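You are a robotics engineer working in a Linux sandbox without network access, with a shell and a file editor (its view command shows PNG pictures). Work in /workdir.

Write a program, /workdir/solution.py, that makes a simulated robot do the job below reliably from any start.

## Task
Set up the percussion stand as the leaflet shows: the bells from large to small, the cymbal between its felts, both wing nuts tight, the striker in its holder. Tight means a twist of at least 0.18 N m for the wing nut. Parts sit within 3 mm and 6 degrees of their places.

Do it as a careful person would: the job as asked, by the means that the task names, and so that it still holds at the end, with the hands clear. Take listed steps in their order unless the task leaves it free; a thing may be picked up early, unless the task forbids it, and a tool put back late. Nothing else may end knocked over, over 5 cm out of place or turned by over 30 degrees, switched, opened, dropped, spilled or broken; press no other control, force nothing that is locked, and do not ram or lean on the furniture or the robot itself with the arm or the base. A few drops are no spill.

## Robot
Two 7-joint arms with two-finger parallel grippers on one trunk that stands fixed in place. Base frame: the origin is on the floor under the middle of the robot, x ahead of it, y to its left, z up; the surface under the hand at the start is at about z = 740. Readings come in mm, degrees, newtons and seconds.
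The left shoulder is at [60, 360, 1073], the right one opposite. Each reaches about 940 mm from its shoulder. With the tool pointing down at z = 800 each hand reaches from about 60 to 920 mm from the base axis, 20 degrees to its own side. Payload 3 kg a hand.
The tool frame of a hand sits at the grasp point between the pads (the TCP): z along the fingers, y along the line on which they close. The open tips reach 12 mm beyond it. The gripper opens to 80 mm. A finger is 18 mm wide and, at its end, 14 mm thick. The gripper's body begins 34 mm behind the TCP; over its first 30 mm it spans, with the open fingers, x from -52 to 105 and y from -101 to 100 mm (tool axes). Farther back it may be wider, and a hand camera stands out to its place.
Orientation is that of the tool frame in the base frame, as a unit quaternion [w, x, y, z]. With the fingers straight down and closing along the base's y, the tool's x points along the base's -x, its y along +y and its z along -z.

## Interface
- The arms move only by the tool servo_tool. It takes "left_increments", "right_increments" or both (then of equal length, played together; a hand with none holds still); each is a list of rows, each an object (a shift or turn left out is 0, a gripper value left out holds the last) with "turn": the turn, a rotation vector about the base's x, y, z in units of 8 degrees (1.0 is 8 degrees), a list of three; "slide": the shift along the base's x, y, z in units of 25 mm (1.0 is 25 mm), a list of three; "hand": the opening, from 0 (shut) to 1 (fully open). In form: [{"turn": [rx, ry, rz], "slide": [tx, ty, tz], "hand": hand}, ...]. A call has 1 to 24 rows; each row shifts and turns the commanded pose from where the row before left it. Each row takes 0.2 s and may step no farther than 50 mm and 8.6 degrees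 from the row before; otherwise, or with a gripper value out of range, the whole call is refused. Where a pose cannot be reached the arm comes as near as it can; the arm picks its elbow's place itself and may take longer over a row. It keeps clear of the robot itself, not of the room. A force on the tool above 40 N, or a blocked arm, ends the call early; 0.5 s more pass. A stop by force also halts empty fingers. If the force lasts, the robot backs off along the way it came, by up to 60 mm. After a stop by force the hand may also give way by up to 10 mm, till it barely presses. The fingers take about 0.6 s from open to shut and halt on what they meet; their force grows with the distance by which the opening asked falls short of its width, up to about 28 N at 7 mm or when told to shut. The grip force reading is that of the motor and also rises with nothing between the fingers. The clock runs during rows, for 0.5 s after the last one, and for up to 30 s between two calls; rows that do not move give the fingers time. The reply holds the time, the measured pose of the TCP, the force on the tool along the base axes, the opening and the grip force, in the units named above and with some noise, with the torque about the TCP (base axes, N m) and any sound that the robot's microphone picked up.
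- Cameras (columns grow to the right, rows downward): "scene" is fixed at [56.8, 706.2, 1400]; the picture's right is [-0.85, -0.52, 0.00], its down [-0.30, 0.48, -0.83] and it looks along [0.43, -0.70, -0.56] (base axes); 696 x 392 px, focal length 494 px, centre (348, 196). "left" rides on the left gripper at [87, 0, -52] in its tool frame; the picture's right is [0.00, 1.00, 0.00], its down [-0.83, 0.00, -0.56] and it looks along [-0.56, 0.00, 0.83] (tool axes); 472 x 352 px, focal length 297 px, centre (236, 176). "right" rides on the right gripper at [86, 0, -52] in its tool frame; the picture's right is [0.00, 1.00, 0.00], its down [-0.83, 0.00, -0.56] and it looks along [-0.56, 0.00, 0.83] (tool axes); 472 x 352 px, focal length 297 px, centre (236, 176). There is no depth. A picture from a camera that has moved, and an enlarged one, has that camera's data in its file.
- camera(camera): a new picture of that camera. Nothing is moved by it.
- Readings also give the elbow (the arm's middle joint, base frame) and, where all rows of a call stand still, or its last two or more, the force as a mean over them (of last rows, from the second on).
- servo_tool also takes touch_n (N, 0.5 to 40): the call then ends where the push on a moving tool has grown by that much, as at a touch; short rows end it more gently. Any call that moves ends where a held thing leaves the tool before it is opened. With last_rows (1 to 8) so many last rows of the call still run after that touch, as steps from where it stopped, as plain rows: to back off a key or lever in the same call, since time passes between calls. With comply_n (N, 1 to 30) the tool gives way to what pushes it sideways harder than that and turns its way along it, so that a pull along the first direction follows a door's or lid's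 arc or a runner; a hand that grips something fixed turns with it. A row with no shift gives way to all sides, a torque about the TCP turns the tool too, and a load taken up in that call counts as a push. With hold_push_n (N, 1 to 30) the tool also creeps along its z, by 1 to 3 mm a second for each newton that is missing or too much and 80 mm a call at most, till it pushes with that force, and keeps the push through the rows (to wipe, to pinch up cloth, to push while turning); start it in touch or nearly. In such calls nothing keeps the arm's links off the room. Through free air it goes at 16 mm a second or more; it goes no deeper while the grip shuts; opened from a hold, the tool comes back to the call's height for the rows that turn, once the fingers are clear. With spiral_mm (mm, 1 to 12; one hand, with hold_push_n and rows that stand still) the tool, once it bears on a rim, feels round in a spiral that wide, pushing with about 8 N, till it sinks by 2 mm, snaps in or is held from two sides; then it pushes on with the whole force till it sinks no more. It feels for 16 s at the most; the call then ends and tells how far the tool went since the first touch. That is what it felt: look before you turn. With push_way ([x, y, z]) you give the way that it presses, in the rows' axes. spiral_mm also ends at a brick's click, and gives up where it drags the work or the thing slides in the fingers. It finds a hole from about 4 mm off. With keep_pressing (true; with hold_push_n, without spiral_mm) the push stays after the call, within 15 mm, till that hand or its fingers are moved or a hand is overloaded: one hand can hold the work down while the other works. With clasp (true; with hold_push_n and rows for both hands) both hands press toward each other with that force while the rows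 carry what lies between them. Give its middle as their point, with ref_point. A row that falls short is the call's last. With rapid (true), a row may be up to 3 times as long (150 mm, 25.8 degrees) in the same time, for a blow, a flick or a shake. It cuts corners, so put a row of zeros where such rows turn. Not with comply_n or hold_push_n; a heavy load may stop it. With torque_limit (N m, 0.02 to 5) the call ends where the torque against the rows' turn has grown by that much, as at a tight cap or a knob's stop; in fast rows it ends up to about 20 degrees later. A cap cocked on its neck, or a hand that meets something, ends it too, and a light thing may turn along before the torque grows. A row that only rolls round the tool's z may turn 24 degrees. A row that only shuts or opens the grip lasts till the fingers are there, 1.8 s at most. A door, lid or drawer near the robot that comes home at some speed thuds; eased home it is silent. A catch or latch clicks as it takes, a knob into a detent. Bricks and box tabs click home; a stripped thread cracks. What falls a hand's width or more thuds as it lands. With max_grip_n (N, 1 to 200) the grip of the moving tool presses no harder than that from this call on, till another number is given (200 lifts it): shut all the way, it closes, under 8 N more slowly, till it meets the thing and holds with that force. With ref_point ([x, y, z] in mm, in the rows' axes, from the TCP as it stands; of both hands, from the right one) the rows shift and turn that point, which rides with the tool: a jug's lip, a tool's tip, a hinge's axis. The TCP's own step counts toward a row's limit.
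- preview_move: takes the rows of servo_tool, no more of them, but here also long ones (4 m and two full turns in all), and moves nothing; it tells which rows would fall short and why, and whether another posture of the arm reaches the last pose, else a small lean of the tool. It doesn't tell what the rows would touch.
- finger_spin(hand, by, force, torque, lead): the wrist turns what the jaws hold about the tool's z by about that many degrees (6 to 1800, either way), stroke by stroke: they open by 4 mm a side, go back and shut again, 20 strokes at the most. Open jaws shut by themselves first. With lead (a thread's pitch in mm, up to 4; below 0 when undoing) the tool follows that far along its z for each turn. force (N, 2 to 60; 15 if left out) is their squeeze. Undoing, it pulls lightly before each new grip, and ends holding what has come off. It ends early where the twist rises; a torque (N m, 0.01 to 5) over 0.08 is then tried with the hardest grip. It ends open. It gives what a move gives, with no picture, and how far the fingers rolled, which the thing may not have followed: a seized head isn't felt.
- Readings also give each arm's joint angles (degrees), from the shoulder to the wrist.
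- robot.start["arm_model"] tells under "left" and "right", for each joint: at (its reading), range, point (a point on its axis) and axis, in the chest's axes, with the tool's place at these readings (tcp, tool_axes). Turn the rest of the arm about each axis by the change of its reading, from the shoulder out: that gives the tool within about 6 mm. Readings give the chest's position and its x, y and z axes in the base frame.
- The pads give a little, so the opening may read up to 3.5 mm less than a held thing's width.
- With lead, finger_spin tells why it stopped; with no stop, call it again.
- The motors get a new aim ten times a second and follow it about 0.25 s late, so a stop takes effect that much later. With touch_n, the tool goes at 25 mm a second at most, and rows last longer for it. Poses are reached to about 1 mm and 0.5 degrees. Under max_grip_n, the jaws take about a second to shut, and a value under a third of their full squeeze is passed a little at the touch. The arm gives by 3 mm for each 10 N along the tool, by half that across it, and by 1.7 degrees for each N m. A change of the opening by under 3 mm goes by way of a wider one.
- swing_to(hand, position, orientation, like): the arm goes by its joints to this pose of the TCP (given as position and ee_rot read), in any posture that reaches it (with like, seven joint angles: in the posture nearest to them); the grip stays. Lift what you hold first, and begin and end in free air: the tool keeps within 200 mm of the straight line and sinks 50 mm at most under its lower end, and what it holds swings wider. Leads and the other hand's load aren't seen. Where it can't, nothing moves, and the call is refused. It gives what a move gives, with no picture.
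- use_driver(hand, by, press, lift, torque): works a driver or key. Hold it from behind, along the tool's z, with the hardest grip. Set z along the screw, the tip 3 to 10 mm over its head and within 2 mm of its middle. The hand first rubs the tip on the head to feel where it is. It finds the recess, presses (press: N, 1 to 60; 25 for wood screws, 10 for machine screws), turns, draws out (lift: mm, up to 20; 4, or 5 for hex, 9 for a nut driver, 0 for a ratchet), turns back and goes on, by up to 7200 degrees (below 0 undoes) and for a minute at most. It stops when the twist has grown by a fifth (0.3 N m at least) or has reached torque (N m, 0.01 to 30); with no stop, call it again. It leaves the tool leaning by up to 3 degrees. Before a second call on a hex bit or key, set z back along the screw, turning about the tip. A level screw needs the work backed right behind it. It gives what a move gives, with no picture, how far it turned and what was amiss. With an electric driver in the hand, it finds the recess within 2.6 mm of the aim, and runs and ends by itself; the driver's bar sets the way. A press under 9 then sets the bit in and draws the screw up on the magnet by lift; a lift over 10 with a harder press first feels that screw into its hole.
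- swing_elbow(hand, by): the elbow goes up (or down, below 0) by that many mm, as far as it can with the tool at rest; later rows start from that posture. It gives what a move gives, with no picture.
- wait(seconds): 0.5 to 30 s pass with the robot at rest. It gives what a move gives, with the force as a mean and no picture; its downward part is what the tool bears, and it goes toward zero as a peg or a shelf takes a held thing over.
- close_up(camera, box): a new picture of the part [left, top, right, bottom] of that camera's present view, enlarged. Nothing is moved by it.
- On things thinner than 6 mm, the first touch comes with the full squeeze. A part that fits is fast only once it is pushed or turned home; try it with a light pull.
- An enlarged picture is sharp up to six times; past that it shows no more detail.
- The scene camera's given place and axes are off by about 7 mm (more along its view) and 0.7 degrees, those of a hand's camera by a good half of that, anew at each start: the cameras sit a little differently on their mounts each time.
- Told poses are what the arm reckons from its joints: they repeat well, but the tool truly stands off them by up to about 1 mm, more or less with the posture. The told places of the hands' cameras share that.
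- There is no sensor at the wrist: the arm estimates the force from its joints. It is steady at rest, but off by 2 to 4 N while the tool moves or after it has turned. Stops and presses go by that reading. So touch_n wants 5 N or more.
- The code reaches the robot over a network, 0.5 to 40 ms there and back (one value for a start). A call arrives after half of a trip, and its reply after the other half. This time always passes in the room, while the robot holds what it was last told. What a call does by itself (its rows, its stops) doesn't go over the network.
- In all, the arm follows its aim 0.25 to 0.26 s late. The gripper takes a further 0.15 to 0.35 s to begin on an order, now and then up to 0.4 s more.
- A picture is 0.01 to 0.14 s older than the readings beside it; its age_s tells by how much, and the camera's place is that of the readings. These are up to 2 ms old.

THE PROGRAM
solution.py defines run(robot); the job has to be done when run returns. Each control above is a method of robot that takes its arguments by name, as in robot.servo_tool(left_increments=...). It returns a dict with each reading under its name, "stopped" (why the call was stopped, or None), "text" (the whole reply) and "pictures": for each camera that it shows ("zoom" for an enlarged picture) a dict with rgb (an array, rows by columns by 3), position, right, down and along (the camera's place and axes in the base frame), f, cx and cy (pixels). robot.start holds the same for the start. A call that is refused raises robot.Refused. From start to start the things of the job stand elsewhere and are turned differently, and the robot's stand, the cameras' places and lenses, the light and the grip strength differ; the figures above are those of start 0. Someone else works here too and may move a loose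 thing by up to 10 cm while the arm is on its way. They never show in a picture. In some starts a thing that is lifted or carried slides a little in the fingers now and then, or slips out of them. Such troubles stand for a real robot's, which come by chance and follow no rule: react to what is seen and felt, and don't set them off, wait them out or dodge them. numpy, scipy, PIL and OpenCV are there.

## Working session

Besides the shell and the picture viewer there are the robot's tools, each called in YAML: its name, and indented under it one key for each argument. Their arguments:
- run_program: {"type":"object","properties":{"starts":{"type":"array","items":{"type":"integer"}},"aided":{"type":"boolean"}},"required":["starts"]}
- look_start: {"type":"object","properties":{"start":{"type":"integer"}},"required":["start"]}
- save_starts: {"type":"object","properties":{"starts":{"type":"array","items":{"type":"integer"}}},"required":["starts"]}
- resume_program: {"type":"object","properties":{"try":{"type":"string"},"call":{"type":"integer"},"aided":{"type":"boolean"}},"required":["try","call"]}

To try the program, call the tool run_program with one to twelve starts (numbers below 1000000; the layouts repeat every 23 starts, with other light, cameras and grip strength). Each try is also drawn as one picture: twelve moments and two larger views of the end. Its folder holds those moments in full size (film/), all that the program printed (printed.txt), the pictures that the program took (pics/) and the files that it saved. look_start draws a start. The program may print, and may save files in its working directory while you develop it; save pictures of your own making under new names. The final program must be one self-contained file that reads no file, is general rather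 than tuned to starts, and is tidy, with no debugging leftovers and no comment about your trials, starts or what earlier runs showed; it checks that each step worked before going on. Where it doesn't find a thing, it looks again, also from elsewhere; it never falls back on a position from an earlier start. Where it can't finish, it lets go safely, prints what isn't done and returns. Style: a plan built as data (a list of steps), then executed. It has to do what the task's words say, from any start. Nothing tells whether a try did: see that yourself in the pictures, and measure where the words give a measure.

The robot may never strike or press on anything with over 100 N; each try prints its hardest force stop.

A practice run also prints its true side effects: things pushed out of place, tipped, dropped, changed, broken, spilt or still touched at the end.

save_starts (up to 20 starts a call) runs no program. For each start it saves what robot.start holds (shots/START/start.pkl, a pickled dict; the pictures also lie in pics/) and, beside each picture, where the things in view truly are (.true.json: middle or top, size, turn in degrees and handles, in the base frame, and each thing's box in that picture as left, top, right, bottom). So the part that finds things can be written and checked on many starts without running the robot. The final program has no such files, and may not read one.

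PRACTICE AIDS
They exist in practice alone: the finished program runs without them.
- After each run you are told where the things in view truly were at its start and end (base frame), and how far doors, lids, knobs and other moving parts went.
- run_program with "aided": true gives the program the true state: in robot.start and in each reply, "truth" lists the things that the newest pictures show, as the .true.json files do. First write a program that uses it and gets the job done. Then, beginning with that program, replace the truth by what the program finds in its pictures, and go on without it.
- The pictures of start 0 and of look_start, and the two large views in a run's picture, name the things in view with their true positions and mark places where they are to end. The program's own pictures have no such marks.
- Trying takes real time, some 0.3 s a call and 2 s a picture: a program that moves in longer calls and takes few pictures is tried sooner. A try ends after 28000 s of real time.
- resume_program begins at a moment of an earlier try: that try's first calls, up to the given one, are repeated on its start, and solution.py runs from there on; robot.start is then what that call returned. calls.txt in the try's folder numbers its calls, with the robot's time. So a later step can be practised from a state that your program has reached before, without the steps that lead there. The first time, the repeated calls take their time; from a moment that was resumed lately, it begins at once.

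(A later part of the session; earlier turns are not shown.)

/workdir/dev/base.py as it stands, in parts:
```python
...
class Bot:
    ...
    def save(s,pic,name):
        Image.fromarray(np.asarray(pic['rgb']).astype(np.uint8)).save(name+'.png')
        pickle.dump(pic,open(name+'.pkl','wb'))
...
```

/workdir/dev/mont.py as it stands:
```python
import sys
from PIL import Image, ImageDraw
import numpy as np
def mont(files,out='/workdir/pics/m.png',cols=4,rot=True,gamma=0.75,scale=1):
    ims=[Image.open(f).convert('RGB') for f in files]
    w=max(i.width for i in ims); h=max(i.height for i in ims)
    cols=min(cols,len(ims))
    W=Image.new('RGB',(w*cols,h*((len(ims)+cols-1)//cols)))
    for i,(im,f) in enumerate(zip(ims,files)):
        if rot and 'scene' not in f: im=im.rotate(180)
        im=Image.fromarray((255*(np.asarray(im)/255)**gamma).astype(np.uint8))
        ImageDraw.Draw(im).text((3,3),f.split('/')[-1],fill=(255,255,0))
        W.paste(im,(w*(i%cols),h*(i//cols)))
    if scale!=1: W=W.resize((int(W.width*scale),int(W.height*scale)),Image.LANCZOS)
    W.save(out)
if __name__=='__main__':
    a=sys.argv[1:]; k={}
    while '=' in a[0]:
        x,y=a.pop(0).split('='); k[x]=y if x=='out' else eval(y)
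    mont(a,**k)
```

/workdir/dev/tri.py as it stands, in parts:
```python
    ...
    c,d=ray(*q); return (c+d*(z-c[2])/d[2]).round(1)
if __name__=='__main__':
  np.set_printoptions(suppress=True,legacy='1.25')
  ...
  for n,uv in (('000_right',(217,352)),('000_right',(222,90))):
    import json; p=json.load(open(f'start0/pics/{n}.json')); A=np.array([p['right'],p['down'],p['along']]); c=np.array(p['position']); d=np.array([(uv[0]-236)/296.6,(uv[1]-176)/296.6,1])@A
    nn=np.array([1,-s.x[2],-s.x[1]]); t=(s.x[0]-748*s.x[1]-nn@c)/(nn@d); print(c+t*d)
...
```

```bash
cd /workdir/runs/006_start0; cut -c1-150 printed.txt | head -38; python3 ../../dev/mont.py rod0.png sp{1,2,3,4,5}.png be{1,2,3,4,5,6}.png
```

```text
go right [450, -400, 1050] [ 449.4 -400.1 1049.7] [ 449.8 -400.  1050. ] [-0.11 -0.11  0.11] [0.0, -26.1, -5.7, 148.3, -2.9, 57.9, -3.5] [1.1, -0.7, -
go left [540, 96.5, 930] [540.3  96.2 929.8] [540.3  96.2 929.9] [ 0.11  0.   -0.11] [17.9, 11.3, 10.9, 126.9, -3.1, 42.1, 31.0] [2.2, 0.0, -0.6]
zero [540.3  96.2 929.9] [-0.11  0.    0.11] 79.9 0.1 [2.3, -0.1, -0.9] [-0.12, -0.02, 0.03] None []
zero [540.3  96.2 929.9] [-0.11  0.    0.11] 79.9 0.2 [2.2, -0.4, -0.9] [-0.12, -0.01, 0.05] None []
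zero [540.3  96.2 929.9] [-0.11  0.    0.11] 79.9 0.0 [1.8, -0.6, -1.2] [-0.13, -0.06, 0.03] None []
+.3x [540.3  96.2 929.9] [-0.11  0.    0.11] 79.9 0.0 [1.9, -0.6, -0.9] [-0.15, -0.01, 0.02] None []
+.3x [541.   96.1 930.1] [-0.11  0.    0.  ] 79.9 0.1 [1.8, -0.5, -1.9] [-0.02, 0.08, 0.13] None []
+.3x [541.2  96.  930.1] [-0.11  0.    0.11] 79.9 0.0 [2.0, -1.9, -0.6] [0.07, 0.01, 0.13] None []
+.3x [541.2  96.  930.1] [-0.11  0.    0.11] 79.9 0.1 [1.7, -1.7, -0.5] [0.03, -0.03, 0.13] None []
+.3x [542.2  96.5 930.3] [-0.11  0.    0.11] 79.9 0.0 [1.7, -2.5, -1.7] [0.09, -0.05, 0.08] None []
+.3x [542.1  96.5 930.2] [-0.11  0.    0.11] 79.9 0.0 [0.8, -2.0, -1.0] [0.0, -0.15, 0.01] None []
-.3x [542.1  96.4 930.3] [-0.11  0.    0.11] 79.9 0.0 [0.6, -1.9, -0.7] [-0.01, -0.16, 0.02] None []
-.3x [542.1  96.4 930.3] [-0.11  0.    0.11] 79.9 0.1 [0.6, -1.9, -0.7] [-0.01, -0.16, 0.0] None []
-.3x [541.2  95.8 930.2] [-0.11  0.    0.11] 79.9 0.0 [0.5, -0.9, -0.4] [0.12, -0.1, 0.03] None []
-.3x [541.3  95.8 930.3] [-0.11  0.    0.11] 79.9 0.1 [0.6, -0.9, -0.7] [0.06, -0.06, -0.01] None []
-.3x [541.3  95.8 930.3] [-0.11  0.    0.11] 79.9 0.1 [0.2, -0.7, -0.7] [0.02, -0.12, 0.02] None []
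-.3x [541.3  95.8 930.3] [-0.11  0.    0.11] 79.9 0.0 [0.1, -0.8, -0.6] [-0.01, -0.12, 0.0] None []
+.3y [540.9  96.3 930.2] [-0.11  0.    0.11] 79.9 0.0 [0.4, -1.2, -1.1] [0.13, 0.0, -0.07] None []
+.3y [540.8  96.2 930.1] [-0.11  0.    0.  ] 79.9 0.0 [0.5, -1.2, -1.6] [0.14, 0.03, -0.05] None []
+.3y [540.1  97.1 929.9] [-0.11  0.11  0.11] 79.9 0.1 [0.4, -0.5, -0.6] [0.04, -0.1, 0.0] None []
+.3y [540.2  97.1 930.1] [-0.11  0.    0.11] 79.9 0.0 [0.7, -0.9, -0.4] [0.07, -0.07, -0.05] None []
-.3y [540.2  97.1 930.1] [-0.11  0.    0.11] 79.9 0.0 [0.5, -0.9, -0.5] [0.08, -0.12, -0.07] None []
-.3y [540.2  97.1 930.1] [-0.11  0.    0.11] 79.9 0.0 [0.5, -0.7, -0.5] [0.08, -0.12, -0.07] None []
-.3y [540.7  96.  930.2] [-0.11  0.    0.  ] 79.9 0.0 [0.1, 0.4, -1.3] [-0.01, -0.21, 0.05] None []
-.3y [540.7  96.1 930.2] [-0.11  0.    0.11] 79.9 0.0 [-0.4, 0.7, -1.7] [-0.05, -0.22, 0.03] None []
-6z [540.9  96.2 924.3] [-0.11  0.    0.11] 79.9 0.0 [1.5, -0.8, 0.1] [0.01, 0.16, -0.01] None []
-6z [540.5  96.3 918.1] [-0.11  0.11  0.11] 79.9 0.0 [-1.2, 0.2, -1.1] [-0.01, -0.35, 0.13] None []
-6z [540.5  96.  912.3] [-0.11  0.    0.11] 79.9 0.1 [0.9, -1.3, -1.0] [0.04, 0.03, 0.15] None []
-6z [540.6  96.1 905.8] [-0.11  0.11  0.11] 79.9 0.1 [0.3, -0.1, -2.0] [-0.14, -0.03, -0.08] None []
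down [461.3  44.4 765.8] [0.   0.   0.23] 34.0 0.1 [1.9, -0.9, -1.7] [0.08, 0.26, -0.06] None []
shut [461.3  44.3 765.9] [ 0.    0.   -0.34] 15.1 28.0 [2.2, -1.7, -1.4] [0.13, 0.19, -0.03] None []
above [539.6  97.2 911.6] [-0.34  0.11  0.  ] 15.1 27.7 [0.7, -1.3, -0.5] [0.23, -0.11, 0.26] None []
stopped stopped in row 4 (left hand): the force on the tool changed by as much as was asked; the commanded pose now lies on the row's line, as far alo
in [539.9  96.4 906.4] [-0.34  0.11  0.  ] 15.1 28.4 [1.3, -0.3, 1.7] [-0.12, 0.04, -0.06] stopped in row 4 (left hand): the force on the tool changed
stopped stopped in row 3 (left hand): the force on the tool changed by as much as was asked; the commanded pose now lies on the row's line, as far alo
in2 [539.9  96.5 906.4] [-0.34  0.11  0.  ] 15.1 27.7 [0.1, 0.6, 0.1] [-0.07, 0.04, 0.0] stopped in row 3 (left hand): the force on the tool changed b
open [539.3  97.1 909.5] [0.34 0.   0.  ] 32.1 0.1 [-0.6, 1.4, -0.4] [-0.09, 0.17, -0.27] None ['heard: thud']
[([304.0, 109.0, 750.0], 0), ([537.0, 194.0, 758.0], 0), ([480.0, 245.0, 755.0], 90), ([426.0, -109.0, 758.0], 0), ([389.0, -116.0, 758.0], 0)]
```

View /workdir/pics/m.png

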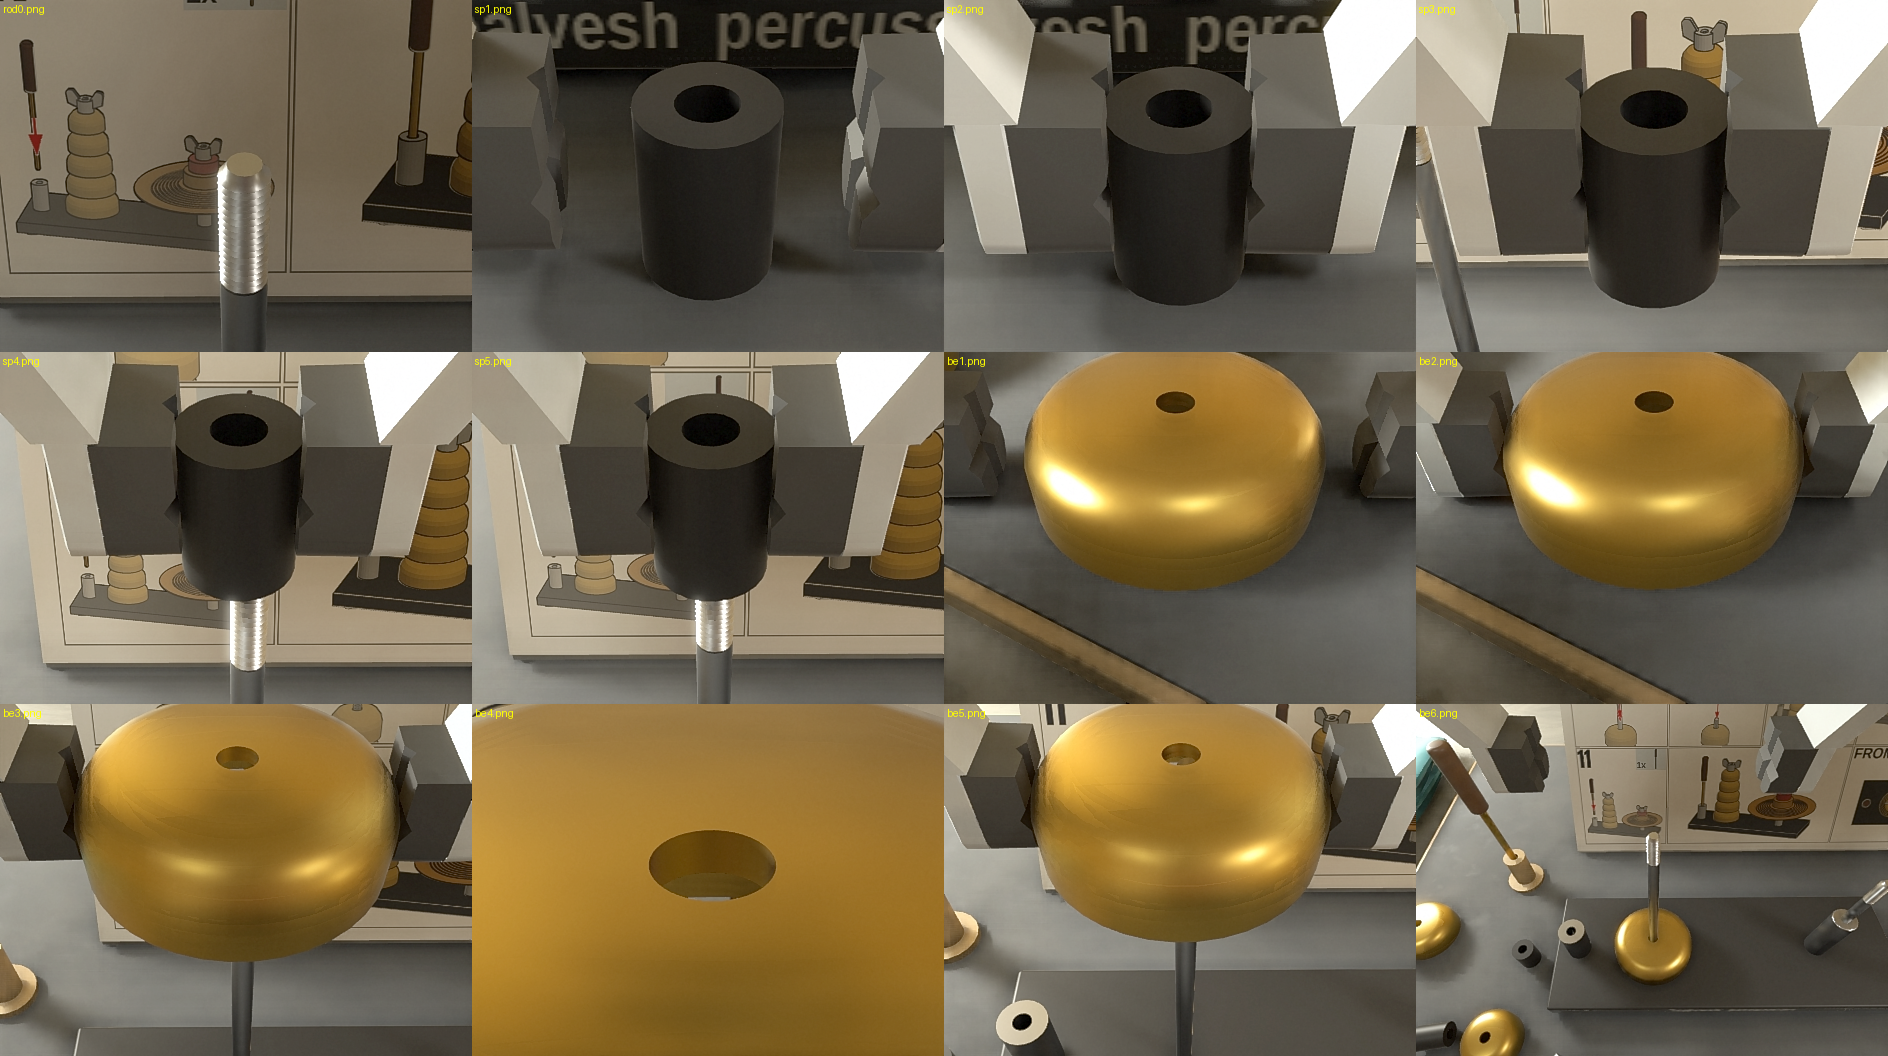

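```bash
cd /workdir; mkdir -p src; cat > src/10_geometry.py <<'EOF'
# ---------------------------------------------------------------- geometry

X, Y, Z = np.eye(3)


def unit(vector):
    return vector / np.linalg.norm(vector, axis=-1, keepdims=True)


def flat(vector):
    """Length of a vector's level part."""
    return np.hypot(vector[..., 0], vector[..., 1])


def turn(degrees):
    """Rotation matrix of a rotation vector in degrees."""
    return Rotation.from_rotvec(degrees, degrees=True).as_matrix()


def turn_between(start, end):
    return Rotation.from_matrix(end @ start.T).as_rotvec(degrees=True)


def turn_onto(start, end):
    """The smallest rotation that takes one direction to another."""
    return Rotation.align_vectors([end], [start])[0].as_matrix()


def angle(one, other):
    return np.degrees(np.arccos(np.clip(one @ other, -1, 1)))


def heading(vector):
    return np.degrees(np.arctan2(vector[1], vector[0]))


def wrap(degrees, period=360):
    return (degrees + period / 2) % period - period / 2


def tool_axes(yaw=0, pitch=0):
    """Fingers down with the camera on the robot's side; a positive pitch raises the camera."""
    return turn(Z * yaw) @ turn(Y * pitch) @ np.diag([-1.0, 1.0, -1.0])


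class Pose:
    """A place `p` and three axes, the columns of `R`."""

    def __init__(self, p, R=None):
        self.p = np.array(p, float)
        self.R = np.eye(3) if R is None else R

    def __matmul__(self, other):
        return Pose(self.at(other.p), self.R @ other.R)

    def at(self, local):
        return np.asarray(local, float) @ self.R.T + self.p

    def local(self, points):
        return (points - self.p) @ self.R

    def inverse(self):
        return Pose(-self.p @ self.R, self.R.T)

    def shifted(self, by):
        return Pose(self.p + by, self.R)

    @property
    def axis(self):
        return self.R[:, 2]


class Shape:
    """A turned body, described by the edges that a camera sees of it.

    rims: (radius, z, face), edges between the wall and an end that faces up (1), down (-1) or is absent (0).
    holes: (radius, z, face), circles within an end.
    walls: profiles of (radius, z), bottom to top.
    creases: (from, to, normal, normal), straight edges between two flat faces.
    """

    def __init__(self, rims=(), holes=(), walls=(), creases=()):
        self.rims, self.holes, self.creases = rims, holes, creases
        self.walls = [np.array(wall, float) for wall in walls]
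        ends = [np.hypot(r, z) for r, z, _ in rims] + [np.hypot(*wall.T).max() for wall in self.walls]
        self.reach = max(ends + [np.linalg.norm(crease[0]) for crease in creases])

    def edges(self, eye):
        """Points and tangents of the edges seen from `eye`, all in the body's frame."""
        points, tangents = [], []
        facing = np.arctan2(eye[1], eye[0])
        for circles, count, has_wall in ((self.rims, 48, True), (self.holes, 32, False)):
            a = facing + (np.arange(count) + 0.5) * 2 * np.pi / count
            out = np.c_[np.cos(a), np.sin(a), 0 * a]
            for radius, z, face in circles:
                ring = out * radius + Z * z
                sight = unit(eye - ring)
                seen = (face * sight[:, 2] > 0.08) | (has_wall & ((sight * out).sum(1) > 0))
                points.append(ring[seen])
                tangents.append(np.cross(Z, out[seen]))
        for wall in self.walls:
            run = np.r_[0, np.cumsum(np.hypot(*np.diff(wall, axis=0).T))]
            side_on = flat(eye) / np.linalg.norm(eye)
            count = int(np.clip(10 * run[-1] * side_on / wall[:, 0].max(), 0, 24)) if len(wall) == 2 else 24
            stations = (np.arange(count) + 0.5) * run[-1] / max(count, 1)
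            r, z = (np.interp(stations, run, column) for column in wall.T)
            dr, dz = (np.interp(stations, run, np.gradient(column, run)) for column in wall.T)
            cosine = (r + dr / np.maximum(dz, 1e-6) * (eye[2] - z)) / max(flat(eye), 1e-6)
            seen = np.abs(cosine) < 1
            for side in (1, -1):
                a = facing + side * np.arccos(cosine[seen])
                out = np.c_[np.cos(a), np.sin(a), 0 * a]
                limb = out * r[seen, None] + Z * z[seen, None]
                points.append(limb)
                tangents.append(unit(np.cross(out * dz[seen, None] - Z * dr[seen, None], eye - limb)))
        for start, end, *normals in self.creases:
            if max(normal @ (eye - start) for normal in normals) > 0:
                count = max(2, int(np.linalg.norm(np.cross(end - start, unit(eye))) / 1.3))
                points.append(start + np.outer((np.arange(count) + 0.5) / count, end - start))
                tangents.append(np.tile(unit(end - start), (count, 1)))
        return np.vstack(points), np.vstack(tangents)

EOF
cat > src/30_vision.py <<'EOF'
# ---------------------------------------------------------------- pictures


class Picture:
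    """A picture with its camera, corrected by `mount` (a turn and a shift in the camera's axes)."""

    def __init__(self, data, mount):
        self.data = data
        self.rgb = np.asarray(data["rgb"], np.float32)
        self.size = np.array(self.rgb.shape[1::-1])
        self.f = data["f"]
        self.centre = np.array([data["cx"], data["cy"]]) - 0.5
        self.fields = {}
        self.remount(mount)

    def remount(self, mount):
        told = unit(np.array([self.data[name] for name in ("right", "down", "along")], float))
        self.axes = turn(mount[:3]) @ told
        self.eye = np.array(self.data["position"], float) + mount[3:] @ told

    def depth(self, points):
        return (points - self.eye) @ self.axes[2]

    def project(self, points):
        seen = (points - self.eye) @ self.axes.T
        return self.centre + self.f * seen[..., :2] / np.maximum(seen[..., 2:], 1)

    def on_level(self, pixels, z):
        """Where the rays of these pixels meet the level at height z."""
        rays = ((pixels - self.centre) / self.f) @ self.axes[:2] + self.axes[2]
        return self.eye + rays * (z - self.eye[2]) / np.minimum(rays[..., 2:], -1e-3)

    def within(self, pixels, margin=0):
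        return ((pixels >= margin) & (pixels <= self.size - 1 - margin)).all(-1)

    def sample(self, pixels, image=None):
        grid = np.asarray(pixels, np.float32).reshape(len(pixels), -1, 2)
        image = self.rgb if image is None else image
        values = cv2.remap(image, grid, None, cv2.INTER_LINEAR, borderMode=cv2.BORDER_REPLICATE)
        return values.reshape(np.shape(pixels)[:-1] + image.shape[2:])

    def field(self, scale):
        """Edge directions as (cos, sin) of the doubled angle, with a length near 1 on clear edges."""
        if scale not in self.fields:
            small = cv2.resize(self.rgb, None, fx=1 / scale, fy=1 / scale, interpolation=cv2.INTER_AREA)
            tone = np.log(cv2.GaussianBlur(small, (0, 0), 0.8) + 25)
            gx, gy = (cv2.Scharr(tone, -1, dx, 1 - dx, scale=1 / 32) for dx in (1, 0))
            xx, yy, xy = (cv2.GaussianBlur(g.mean(2), (0, 0), 0.7) for g in (gx * gx, gy * gy, gx * gy))
            grain = 6 * np.percentile(xx + yy, 25) + 1e-5
            glare = 0.08 * cv2.dilate(xx + yy, np.ones((5, 5)))
            self.fields[scale] = np.dstack([xx - yy, 2 * xy]) / (xx + yy + grain + glare)[..., None]
        return self.fields[scale]

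    def scale_for(self, shape, pose, pixels):
        """The reduction at which the shape's narrowest rim has about that radius."""
        radius = max(6, min(rim[0] for rim in shape.rims))
        return int(np.clip(round(self.f * min(radius, 14) / self.depth(pose.p) / pixels), 1, 8))

    def outline(self, shape, pose):
        """The shape's visible edge points in its own frame, with their pixels and normals."""
        points, tangents = shape.edges(pose.local(self.eye))
        pixels = self.project(pose.at(points))
        along = unit(self.project(pose.at(points + 0.01 * tangents)) - pixels + 1e-12)
        return points, pixels, along[:, ::-1] * [1, -1]


def doubled(normals):
    return np.c_[normals[:, 0] ** 2 - normals[:, 1] ** 2, 2 * normals[:, 0] * normals[:, 1]]


def support(picture, shape, pose):
    """How much of the shape's outline the picture shows, from 0 to about 0.9."""
    _, pixels, normals = picture.outline(shape, pose)
    inside = picture.within(pixels)
    scale = picture.scale_for(shape, pose, 24)
    found = picture.sample((pixels + 0.5) / scale - 0.5, picture.field(scale))
    return float((found * doubled(normals))[inside].sum() / max(inside.sum(), 0.7 * len(inside)))


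def sweep(picture, shape, pose, within):
    """Slides the outline up to `within` mm across the picture; gives the best score and its pose."""
    scale = picture.scale_for(shape, pose, 11)
    field = picture.field(scale)
    _, pixels, normals = picture.outline(shape, pose)
    step = picture.depth(pose.p) * scale / picture.f
    span = min(int(within / step) + 1, max(field.shape))
    padded = np.pad(field, ((2 * span, 2 * span), (2 * span, 2 * span), (0, 0)))
    cells = np.rint((pixels + 0.5) / scale - 0.5).astype(int) + span
    side = 2 * span + 1
    scores = np.zeros((side, side), np.float32)
    for (u, v), direction in zip(cells, doubled(normals).astype(np.float32)):
        if 0 <= u <= padded.shape[1] - side and 0 <= v <= padded.shape[0] - side:
            patch = padded[v:v + side, u:u + side]
            scores += patch[..., 0] * direction[0] + patch[..., 1] * direction[1]
    v, u = np.unravel_index(scores.argmax(), scores.shape)
    return scores[v, u] / len(cells), pose.shifted(np.array([u - span, v - span]) * step @ picture.axes[:2])


def onto_level(picture, pose, z):
    """The pose moved along its line of sight to height z."""
    return Pose(picture.on_level(picture.project(pose.p), z), pose.R)


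def nearest_edges(picture, shape, pose, window):
    """For each outline point, the edge found within `window` mm along its normal."""
    points, pixels, normals = picture.outline(shape, pose)
    span = max(2.0, window * picture.f / picture.depth(pose.p))
    steps = np.arange(-np.ceil(span) - 2, np.ceil(span) + 2.1, 0.5)
    lines = pixels[:, None] + steps[:, None] * normals[:, None]
    aside = (normals[:, ::-1] * [1, -1])[:, None]
    profile = np.mean([picture.sample(lines + k * aside) for k in (-1.5, -0.5, 0.5, 1.5)], axis=0)
    slope = np.linalg.norm(gaussian_filter1d(profile, 1.6, axis=1, order=1, mode="nearest"), axis=2)
    before, middle, after = slope[:, :-2], slope[:, 1:-1], slope[:, 2:]
    merit = np.sqrt(middle) * ((middle > before) & (middle >= after)) * np.exp(-(steps[1:-1] / span) ** 2)
    best = np.arange(len(points)), merit.argmax(1)
    bend = np.minimum(before[best] - 2 * middle[best] + after[best], -1e-6)
    offset = steps[1:-1][best[1]] + 0.25 * (before[best] - after[best]) / bend
    keep = (merit[best] > 0) & picture.within(pixels, 2)
    weight = middle[best] / (middle[best] + 1.5)
    return points[keep], (pixels + offset[:, None] * normals)[keep], normals[keep], weight[keep]


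def refine(pictures, shape, pose, freedom, prior=None, frame=np.eye(3), windows=(1.2, 0.7, 0.4, 0.25)):
    """Fits the pose to the edges in the pictures.

    `freedom` tells how far it may stray from `prior`: three shifts and three turns along the axes of `frame`.
    """
    prior = prior or pose
    freedom = np.array(freedom, float)

    def posed(change):
        return Pose(prior.p + frame @ change[:3], turn(frame @ change[3:]) @ prior.R)

    def misfit(change):
        trial = posed(change)
        parts = [change / freedom]
        for picture, (points, edges, normals, weight) in matches:
            off = ((picture.project(trial.at(points)) - edges) * normals).sum(1)
            soft = max(0.5, 0.25 * window * picture.f / picture.depth(pose.p))
            parts.append(0.5 * weight * np.sign(off) * soft * np.sqrt(np.log1p((off / soft) ** 2)))
        return np.concatenate(parts)

    change = np.r_[(pose.p - prior.p) @ frame, turn_between(prior.R, pose.R) @ frame]
    for window in windows:
        matches = [(picture, nearest_edges(picture, shape, posed(change), window)) for picture in pictures]
        change = change + least_squares(lambda more: misfit(change + more), np.zeros(6), max_nfev=12).x
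    return posed(change)

EOF
cat > src/00_head.py <<'EOF'
"""Sets up the percussion stand as its leaflet shows. Lengths are in mm, angles in degrees."""

import itertools
from dataclasses import dataclass

import cv2
import numpy as np
from scipy.ndimage import gaussian_filter1d
from scipy.optimize import least_squares
from scipy.spatial.transform import Rotation

EOF
cat > dev/lib.py <<'EOF'
import glob, pickle, json, sys, time
from PIL import Image
for _f in sorted(glob.glob('/workdir/src/[0-9]*.py')):
    exec(compile(open(_f).read(),_f,'exec'))
np.set_printoptions(suppress=True,precision=2,linewidth=200,legacy='1.25')
def load(f,mount=None):
    if f.endswith('.png'):
        d=json.load(open(f[:-4]+'.json')); d['rgb']=np.asarray(Image.open(f).convert('RGB'))
    else: d=pickle.load(open(f,'rb'))
    return Picture(d,np.array(d.get('mount',np.zeros(6))) if mount is None else np.array(mount))
def draw(pic,items,label='',gamma=.7,up=1):
    im=(255*(pic.rgb/255)**gamma).astype(np.uint8)
    im=cv2.resize(im,None,fx=up,fy=up,interpolation=cv2.INTER_CUBIC)
    for k,(shape,pose) in enumerate(items):
        for u,v in (pic.outline(shape,pose)[1]+.5)*up-.5:
            if abs(u)<5000 and abs(v)<5000: cv2.circle(im,(int(u*16),int(v*16)),12,[(0,255,0),(255,0,255),(0,255,255)][k%3],-1,cv2.LINE_AA,4)
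    im=np.ascontiguousarray(im[::-1,::-1])
    for i,l in enumerate(label.split('\n')): cv2.putText(im,l,(3,13+14*i),0,.45,(255,255,0),1,cv2.LINE_AA)
    return im
def sheet(ims,out='/workdir/pics/m.png',cols=4,scale=1):
    h=max(i.shape[0] for i in ims); w=max(i.shape[1] for i in ims); cols=min(cols,len(ims))
    W=np.zeros((h*((len(ims)+cols-1)//cols),w*cols,3),np.uint8)
    for i,im in enumerate(ims): W[h*(i//cols):h*(i//cols)+im.shape[0],w*(i%cols):w*(i%cols)+im.shape[1]]=im
    if scale!=1: W=cv2.resize(W,None,fx=scale,fy=scale,interpolation=cv2.INTER_AREA)
    Image.fromarray(W).save(out)
EOF
cat > dev/t1.py <<'EOF'
from lib import *
ML=[-0.12,0.08,-0.17,-0.06,1.47,1.55]
def tube(r,h,hole): return Shape(rims=[(r,h/2,1),(r,-h/2,-1)],holes=[(hole,h/2,1),(hole,-h/2,-1)],walls=[[(r,-h/2),(r,h/2)]])
def fitdims(pics,make,dims,free,pose,fr=(9,9,9,.1,.1,.1)):
    dims=np.array(dims,float)
    s,q=sweep(pics[0],make(*dims),pose,8); pose=onto_level(pics[0],q,pose.p[2])
    for w in (1.2,.8,.5,.3,.25):
        sh=make(*dims); eyes=[pose.local(p.eye) for p in pics]
        M=[nearest_edges(p,sh,pose,w) for p in pics]
        idx=[np.argmin(np.linalg.norm(m[0][:,None]-sh.edges(e)[0][None],axis=2),1) for m,e in zip(M,eyes)]
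        D=[[ (make(*(dims+1e-4*np.eye(len(dims))[k])).edges(e)[0][i]-m[0])/1e-4 for k in free] for m,e,i in zip(M,eyes,idx)]
        def f(x):
            P=Pose(pose.p+x[:3],turn(x[3:6])@pose.R)
            return np.concatenate([x[:6]/fr*[1,1,1,30,30,30]]+[((p.project(P.at(m[0]+sum(a*b for a,b in zip(x[6:],d))))-m[1])*m[2]).sum(1)*m[3] for p,m,d in zip(pics,M,D)])
        r=least_squares(f,np.zeros(6+len(free)),loss='cauchy',f_scale=max(.5,2*w)); x=r.x
        pose=Pose(pose.p+x[:3],turn(x[3:6])@pose.R); dims[free]+=x[6:]
    print(dims,pose.p,np.median(abs(r.fun)).round(2),support(pics[0],make(*dims),pose))
    return draw(pics[0],[(make(*dims),pose)])
if __name__=='__main__':
    A='../runs/005_start0/'; B='../runs/006_start0/'
    ims=[]
    ims.append(fitdims([load(A+'spacer.pkl',ML)],tube,[8,20,3.5],[1,2],Pose([537,194,758])))
    ims.append(fitdims([load(B+'sp1.pkl',ML)],tube,[8,20,3.5],[1,2],Pose([459,44,758])))
    ims.append(fitdims([load(B+'sp2.pkl',ML)],tube,[8,20,3.5],[1,2],Pose([459,44,758])))
    ims.append(fitdims([load(A+'sleeve.pkl')],tube,[6,25,3.5],[1,2],Pose([462,-266,760.5])))
    ims.append(fitdims([load(A+'washer.pkl')],tube,[18,4,3.5],[1,2],Pose([440,-170,754])))
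    ims.append(fitdims([load(A+'felt.pkl')],tube,[16,12,6.5],[2],Pose([376,-247,754])))
    ims.append(fitdims([load(A+'holder.pkl',ML)],tube,[9,32,3.5],[1,2],Pose([540,152,778])))
    def bell(r,h,hole,a,b):
        t=np.linspace(0,np.pi/2,9)
        return Shape(rims=[(r,-h/2,-1)],holes=[(hole,h/2,1)],walls=[[(r,-h/2)]+list(zip(r-a+a*np.cos(t),h/2-b+b*np.sin(t)))])
    ims.append(fitdims([load(A+'bell38.pkl',ML)],bell,[19,18,3.5,10,10],[1,2,3,4],Pose([478,205,757])))
    ims.append(fitdims([load(B+'be0.pkl',ML)],bell,[29,18,3.5,10,10],[1,2,3,4],Pose([465,285,757])))
    ims.append(fitdims([load(B+'be1.pkl',ML)],bell,[29,18,3.5,10,10],[1,2,3,4],Pose([465,285,757])))
    def rod(r,rt,c,l): return Shape(rims=[(rt,0,1),(r,-l,0)],walls=[[(r,-l),(r,-c)],[(r,-30),(r,-l)]])
    ims.append(fitdims([load(B+'rod0.pkl',ML)],rod,[3,2.1,1.5,17],[1,3],Pose([540,96.5,888])))
    ims.append(fitdims([load(A+'nutA.pkl',ML)],tube,[8.5,13,3.2],[1,2],Pose([454.7,143.3,754.5])))
    sheet(ims)
EOF
cd dev; python3 t1.py
```

```text
[ 8.   20.03  3.51] [537.21 194.93 757.88] 0.13 0.8549556188737083
[ 8.   19.84  3.49] [458.34  44.04 758.55] 0.13 0.7609557886669019
[ 8.   19.92  3.5 ] [458.75  44.06 758.13] 0.14 0.6944280524232678
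[ 6.   25.08  3.51] [ 454.34 -267.67  760.27] 0.24 0.8502231726854824
[18.    4.09  3.53] [ 432.73 -171.91  753.34] 0.1 0.8456122225147621
[16.   12.    6.53] [ 368.57 -248.4   753.61] 0.09 0.8771745566866852
[ 9.   29.91  3.43] [539.77 152.81 778.27] 0.09 0.8138504741401261
[19.   18.02  3.5   9.42  9.89] [477.96 205.66 756.77] 0.1 0.8354808716290487
[29.   17.88  3.51  9.89  9.44] [463.83 286.15 756.9 ] 0.12 0.8107255071324564
[29.   17.92  3.52  9.69  9.76] [464.18 286.42 756.75] 0.1 0.8049707659823236
[ 3.    1.99  1.5  17.31] [538.86  95.62 889.06] 0.14 0.5196672677231672
[ 8.5  12.94  3.3 ] [455.1  143.52 754.29] 0.09 0.5758939010013765
```

View /workdir/pics/m.png

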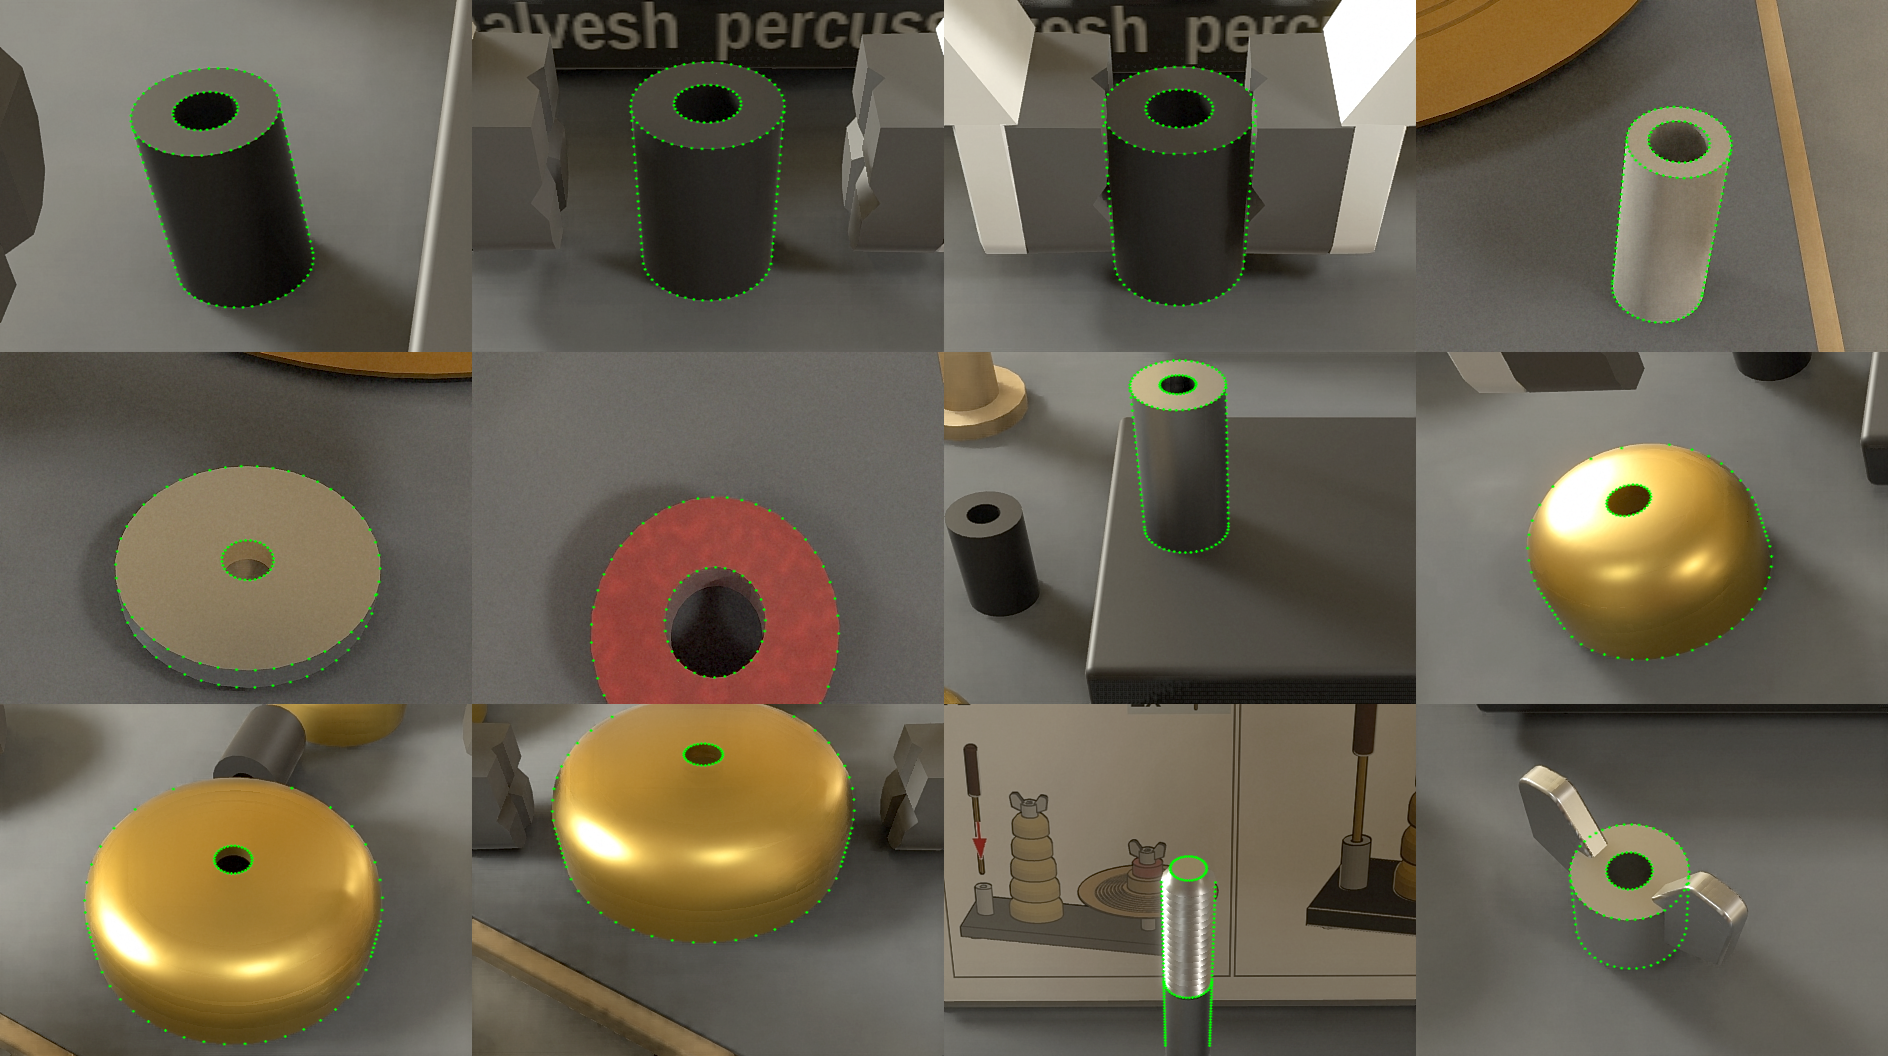

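```bash
cd /workdir; cat > src/20_parts.py <<'EOF'
# ---------------------------------------------------------------- the kit


def tube(radius, height, bore):
    top = height / 2
    return Shape(rims=[(radius, top, 1), (radius, -top, -1)], holes=[(bore, top, 1), (bore, -top, -1)],
                 walls=[[(radius, -top), (radius, top)]])


def cup(radius):
    a = np.linspace(0, np.pi / 2, 9)
    shoulder = zip(radius - 9.7 + 9.7 * np.cos(a), -0.7 + 9.7 * np.sin(a))
    return Shape(rims=[(radius, -9, -1)], holes=[(3.5, 9, 1)], walls=[[(radius, -9), *shoulder]])

HOLDER = tube(9, 30, 3.4)
ROD_END = Shape(rims=[(2, 0, 1), (3, -17.3, 0)], walls=[[(3, -17.3), (3, -1.5)], [(3, -30), (3, -17.3)]])

EOF
cat > src/40_hand.py <<'EOF'
# ---------------------------------------------------------------- hands

FULL_OPENING = 80


class Trouble(Exception):
    """Something did not go as it should."""


class Hand:
    """One arm with its gripper and camera."""

    def __init__(self, robot, side, readings):
        self.robot, self.side, self.readings = robot, side, readings
        self.sign = 1 if side == "left" else -1
        self.shoulder = np.add(readings["chest position"], robot.start["arm_model"][side]["point"][0])
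        self.mount = np.zeros(6)
        self.aim = self.pose
        self.lens = self.picture()
        self.lens_tool = self.pose

    def reading(self, name):
        return np.array(self.readings[f"{self.side}_{name}"], float)

    @property
    def pose(self):
        return Pose(self.reading("position"), Rotation.from_quat(np.roll(self.reading("ee_rot"), -1)).as_matrix())

    @property
    def opening(self):
        return float(self.reading("opening"))

    @property
    def camera(self):
        """The camera's pose in the tool frame."""
        self.lens.remount(self.mount)
        return self.lens_tool.inverse() @ Pose(self.lens.eye, self.lens.axes.T)

    def call(self, control, **arguments):
        reply = getattr(self.robot, control)(**arguments)
        self.readings.update(reply)
        return reply

    def yaw(self, pose):
        """The pose's yaw, counted within the wrist's own range."""
        middle = heading(pose.p - self.shoulder) - 45 * self.sign
        return middle + wrap(heading(pose.R[:, 1]) - 90 - middle)

    def path(self, start, goals, step, roll=8):
        """Poses along straight lines through the goals, `step` mm and `roll` degrees apart at most."""
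        poses = []
        for a, b in zip([start, *goals], goals):
            swing = self.yaw(b) - self.yaw(a)
            lean = turn_between(a.R, turn(-Z * swing) @ b.R)
            count = int(max(np.linalg.norm(b.p - a.p) / step, np.linalg.norm(lean + Z * swing) / roll)) + 1
            for t in np.arange(1, count + 1) / count:
                poses.append(Pose(a.p + t * (b.p - a.p), turn(Z * swing * t) @ turn(lean * t) @ a.R))
        return poses

    def rows(self, poses):
        return [{"slide": ((b.p - a.p) / 25).tolist(), "turn": (turn_between(a.R, b.R) / 8).tolist()}
                for a, b in zip([self.aim, *poses], poses)]

    def move(self, *goals, step=40, roll=8, opening=None, **options):
        """Moves through the goals; tells whether it went the whole way."""
        poses = self.path(self.aim, goals, step, roll)
        for first in range(0, len(poses), 24):
            leg = poses[first:first + 24]
            rows = self.rows(leg)
            if opening is not None:
                rows[0]["hand"] = min(opening / FULL_OPENING, 1)
            reply = self.call("servo_tool", **{f"{self.side}_increments": rows}, **options)
            if reply["stopped"]:
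                self.aim = self.pose
                return False
            self.aim = leg[-1]
        return True

    def set_opening(self, opening):
        self.move(self.aim, opening=opening)

    def rest(self):
        self.call("wait", seconds=0.5)

    def picture(self):
        return Picture(self.robot.camera(camera=self.side)["pictures"][self.side], self.mount)

    def enlarged(self, box):
        reply = self.robot.close_up(camera=self.side, box=[int(round(edge)) for edge in box])
        return Picture(reply["pictures"]["zoom"], self.mount)

    def pixels(self, points, tool=None):
        """Where points appear in this hand's whole picture, with the tool at that pose."""
        self.lens.remount(self.mount)
        return self.lens.project(self.lens_tool.at((tool or self.pose).local(points)))

    def close_up(self, centre, radius):
        """An enlarged picture of a ball of that radius."""
        size = self.lens.size
        around = self.pixels(centre + radius * np.vstack([np.eye(3), -np.eye(3)]) @ (self.pose @ self.camera).R.T)
        low, high = np.clip(around.min(0), 0, size), np.clip(around.max(0), 0, size)
        half = size / 2 * np.clip(((high - low) / size).max(), 1 / 6, 1)
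        middle = np.clip((low + high) / 2, half, size - half)
        return self.enlarged([*(middle - half), *(middle + half)])

    def facing(self, target, distance, axes, slant=(0, 0)):
        """The tool pose that shows the target from that distance, `slant` off the picture's middle."""
        return Pose(target - axes @ self.camera.at(unit(np.r_[slant, 1.0]) * distance), axes)

    def stretch(self, pose):
        """Distance from the shoulder to the wrist, and the wrist's roll from the middle of its range."""
        back = pose.p - 207 * pose.axis - self.shoulder
        along = back @ pose.axis
        across = back - along * pose.axis
        roll = wrap(heading(across @ pose.R) - 180 + 45 * self.sign)
        return np.hypot(along, np.linalg.norm(across) - 88), roll

    def reaches(self, pose):
        span, roll = self.stretch(pose)
        return 222 < span < 708 and abs(roll) < 150

EOF
cat > dev/dbg.py <<'EOF'

# ---- development harness
import pickle, os, time as _time
np.set_printoptions(suppress=True, precision=2, linewidth=200, legacy='1.25')
TAG = ['']
class Spy:
    def __init__(s, robot):
        s.r = robot; s.start = robot.start; s.Refused = robot.Refused; s.n = 0; s.last = dict(robot.start); s.truth = robot.start.get('truth'); s.hands = {}
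        s.log = open('log.txt', 'w')
    def __getattr__(s, name):
        def f(**k):
            s.n += 1
            r = getattr(s.r, name)(**k)
            if r.get('truth'): s.truth = r['truth']
            if 'left_position' in r: s.last = r
            extra = [x for x in r['text'].split('\n') if not x.startswith(('left_', 'right_', 'chest', 'time', 'left joints', 'right joints'))]
            h = 'left' if 'left_increments' in k or k.get('hand') == 'left' else 'right' if 'right_increments' in k or k.get('hand') == 'right' else None
            line = f"{s.n} {name} { {a: (len(b) if 'incr' in a else b) for a, b in k.items()} }"
            if h and 'left_position' in r:
                line += f" t={r['time']} p={r[h+'_position']} o={r[h+'_opening']} g={r[h+'_grip_force']} F={r[h+'_ft_force']} T={r[h+'_wrist_torque']} J={[int(j) for j in r[h+'_joint angles']]}"
            if name not in ('camera', 'close_up'): line += f" {extra}"
            s.log.write(line + '\n'); s.log.flush()
            for p in r.get('pictures', {}).values():
                d = dict(p); h = k['camera']; d['truth'] = s.truth; d['side'] = h; d['tag'] = TAG[0]
                if h != 'scene':
                    d['tcp'] = s.last[h + '_position']; d['quat'] = np.roll(s.last[h + '_ee_rot'], -1); d['open'] = s.last[h + '_opening']
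                    if h in s.hands: d['mount'] = s.hands[h].mount.copy()
                pickle.dump(d, open(f'{s.n:04d}.pkl', 'wb'))
            return r
        return f
EOF
cat > dev/e1.py <<'EOF'
VIEWS = [(200,0,15,(0,-.1)),(150,-50,0,(.5,-.35)),(130,-20,30,(-.5,-.35)),(240,20,30,(.55,.1)),(150,50,0,(-.5,.1)),(250,0,-10,(0,-.4)),(150,-5,-12,(0,-.2)),(200,-70,10,(-.3,0)),(200,40,20,(.3,-.4))]
def run(robot):
    robot=Spy(robot); rd=dict(robot.start)
    L,R=Hand(robot,'left',rd),Hand(robot,'right',rd)
    st=[t for t in robot.truth if 'washer' in t['name']][0]; o=np.array(st['centre'])-[440,-170,754]
    def park(h): h.move(Pose([400,540*h.sign,1100],tool_axes(25*h.sign)))
    def look(h,p,d,yaw,pit,rad,tag,sl=(0,0),zmin=915):
        g=h.facing(o+p,d,tool_axes(yaw,pit),sl)
        while g.p[2]<zmin: d+=5; g=h.facing(o+p,d,tool_axes(yaw,pit),sl)
        if not h.reaches(g): print('skip',tag,g.p,h.stretch(g)); return
        h.move(g); h.rest(); TAG[0]=tag; h.close_up(o+p,rad); print(tag,robot.n,d,g.p,h.stretch(g),h.reading('joint angles'))
    park(R)
    for d,y,p,s in VIEWS: look(L,[540,152,778],d,y,p,26,'holder',s)
    if not o.any():
        for y in (-50,0,50): look(L,[540,95,878],130,y,0,20,'rodA',zmin=920)
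        for y in (-50,0,50): look(L,[455,143,759],150,y,0,25,'nut',zmin=900)
        for y in (-50,20): look(L,[614,217,820],200,y,0,75,'striker'); L.close_up(o+[614,217,865],30); L.close_up(o+[614,217,765],30)
        for p in ([330,335,750],[560,335,750],[660,170,760]):
            for y in (-60,0): look(L,p,200,y,25 if p[0]<400 else 0,70,'corner')
    print(robot.preview_move(left_increments=L.rows([Pose([500,0,1000],tool_axes()),Pose([800,-200,800],tool_axes())])))
    print(robot.preview_move(left_increments=L.rows([Pose([500,0,1000],tool_axes()),Pose([500,0,800],tool_axes())])))
    park(L)
    for d,y,p,s in VIEWS: look(R,[440,-170,754],d,-y,p,28,'washer',s)
    for d,y,p,s in VIEWS: look(R,[540,152,778],d,40-y,p,26,'holderR',s)
    if not o.any():
        for y in (-50,0,50): look(R,[540,-30,828],130,y,0,32,'rodB',zmin=905)
        for y in (-50,0,50): look(R,[560,-202,760],200,y,-10,80,'cymbal'); R.close_up(o+[560,-202,766],28)
        for p in ([320,-285,750],[650,-250,760]):
            for y in (60,0): look(R,p,200,y,30 if p[0]<400 else 0,70,'corner')
        R.move(Pose([500,-200,1100],tool_axes()))
        L.move(Pose([500,150,1050],tool_axes()))
        look(R,[480,150,1110],350,90,-45,100,'hand')
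        for y in (-90,-180):
            L.move(Pose([500,150,1050],tool_axes(y))); L.rest(); R.close_up(np.array([500,150,1110]),110); print(L.pose.p)
        L.move(Pose([500,150,1050],tool_axes(80))); L.rest(); R.close_up(np.array([500,150,1110]),110); R.picture()
EOF
cat > dev/mk.sh <<'EOF'
#!/bin/bash
cd /workdir; cat src/[0-9]*.py "$@" > solution.py
EOF
chmod +x dev/mk.sh; dev/mk.sh dev/dbg.py dev/e1.py
```

```text
(no output)
```

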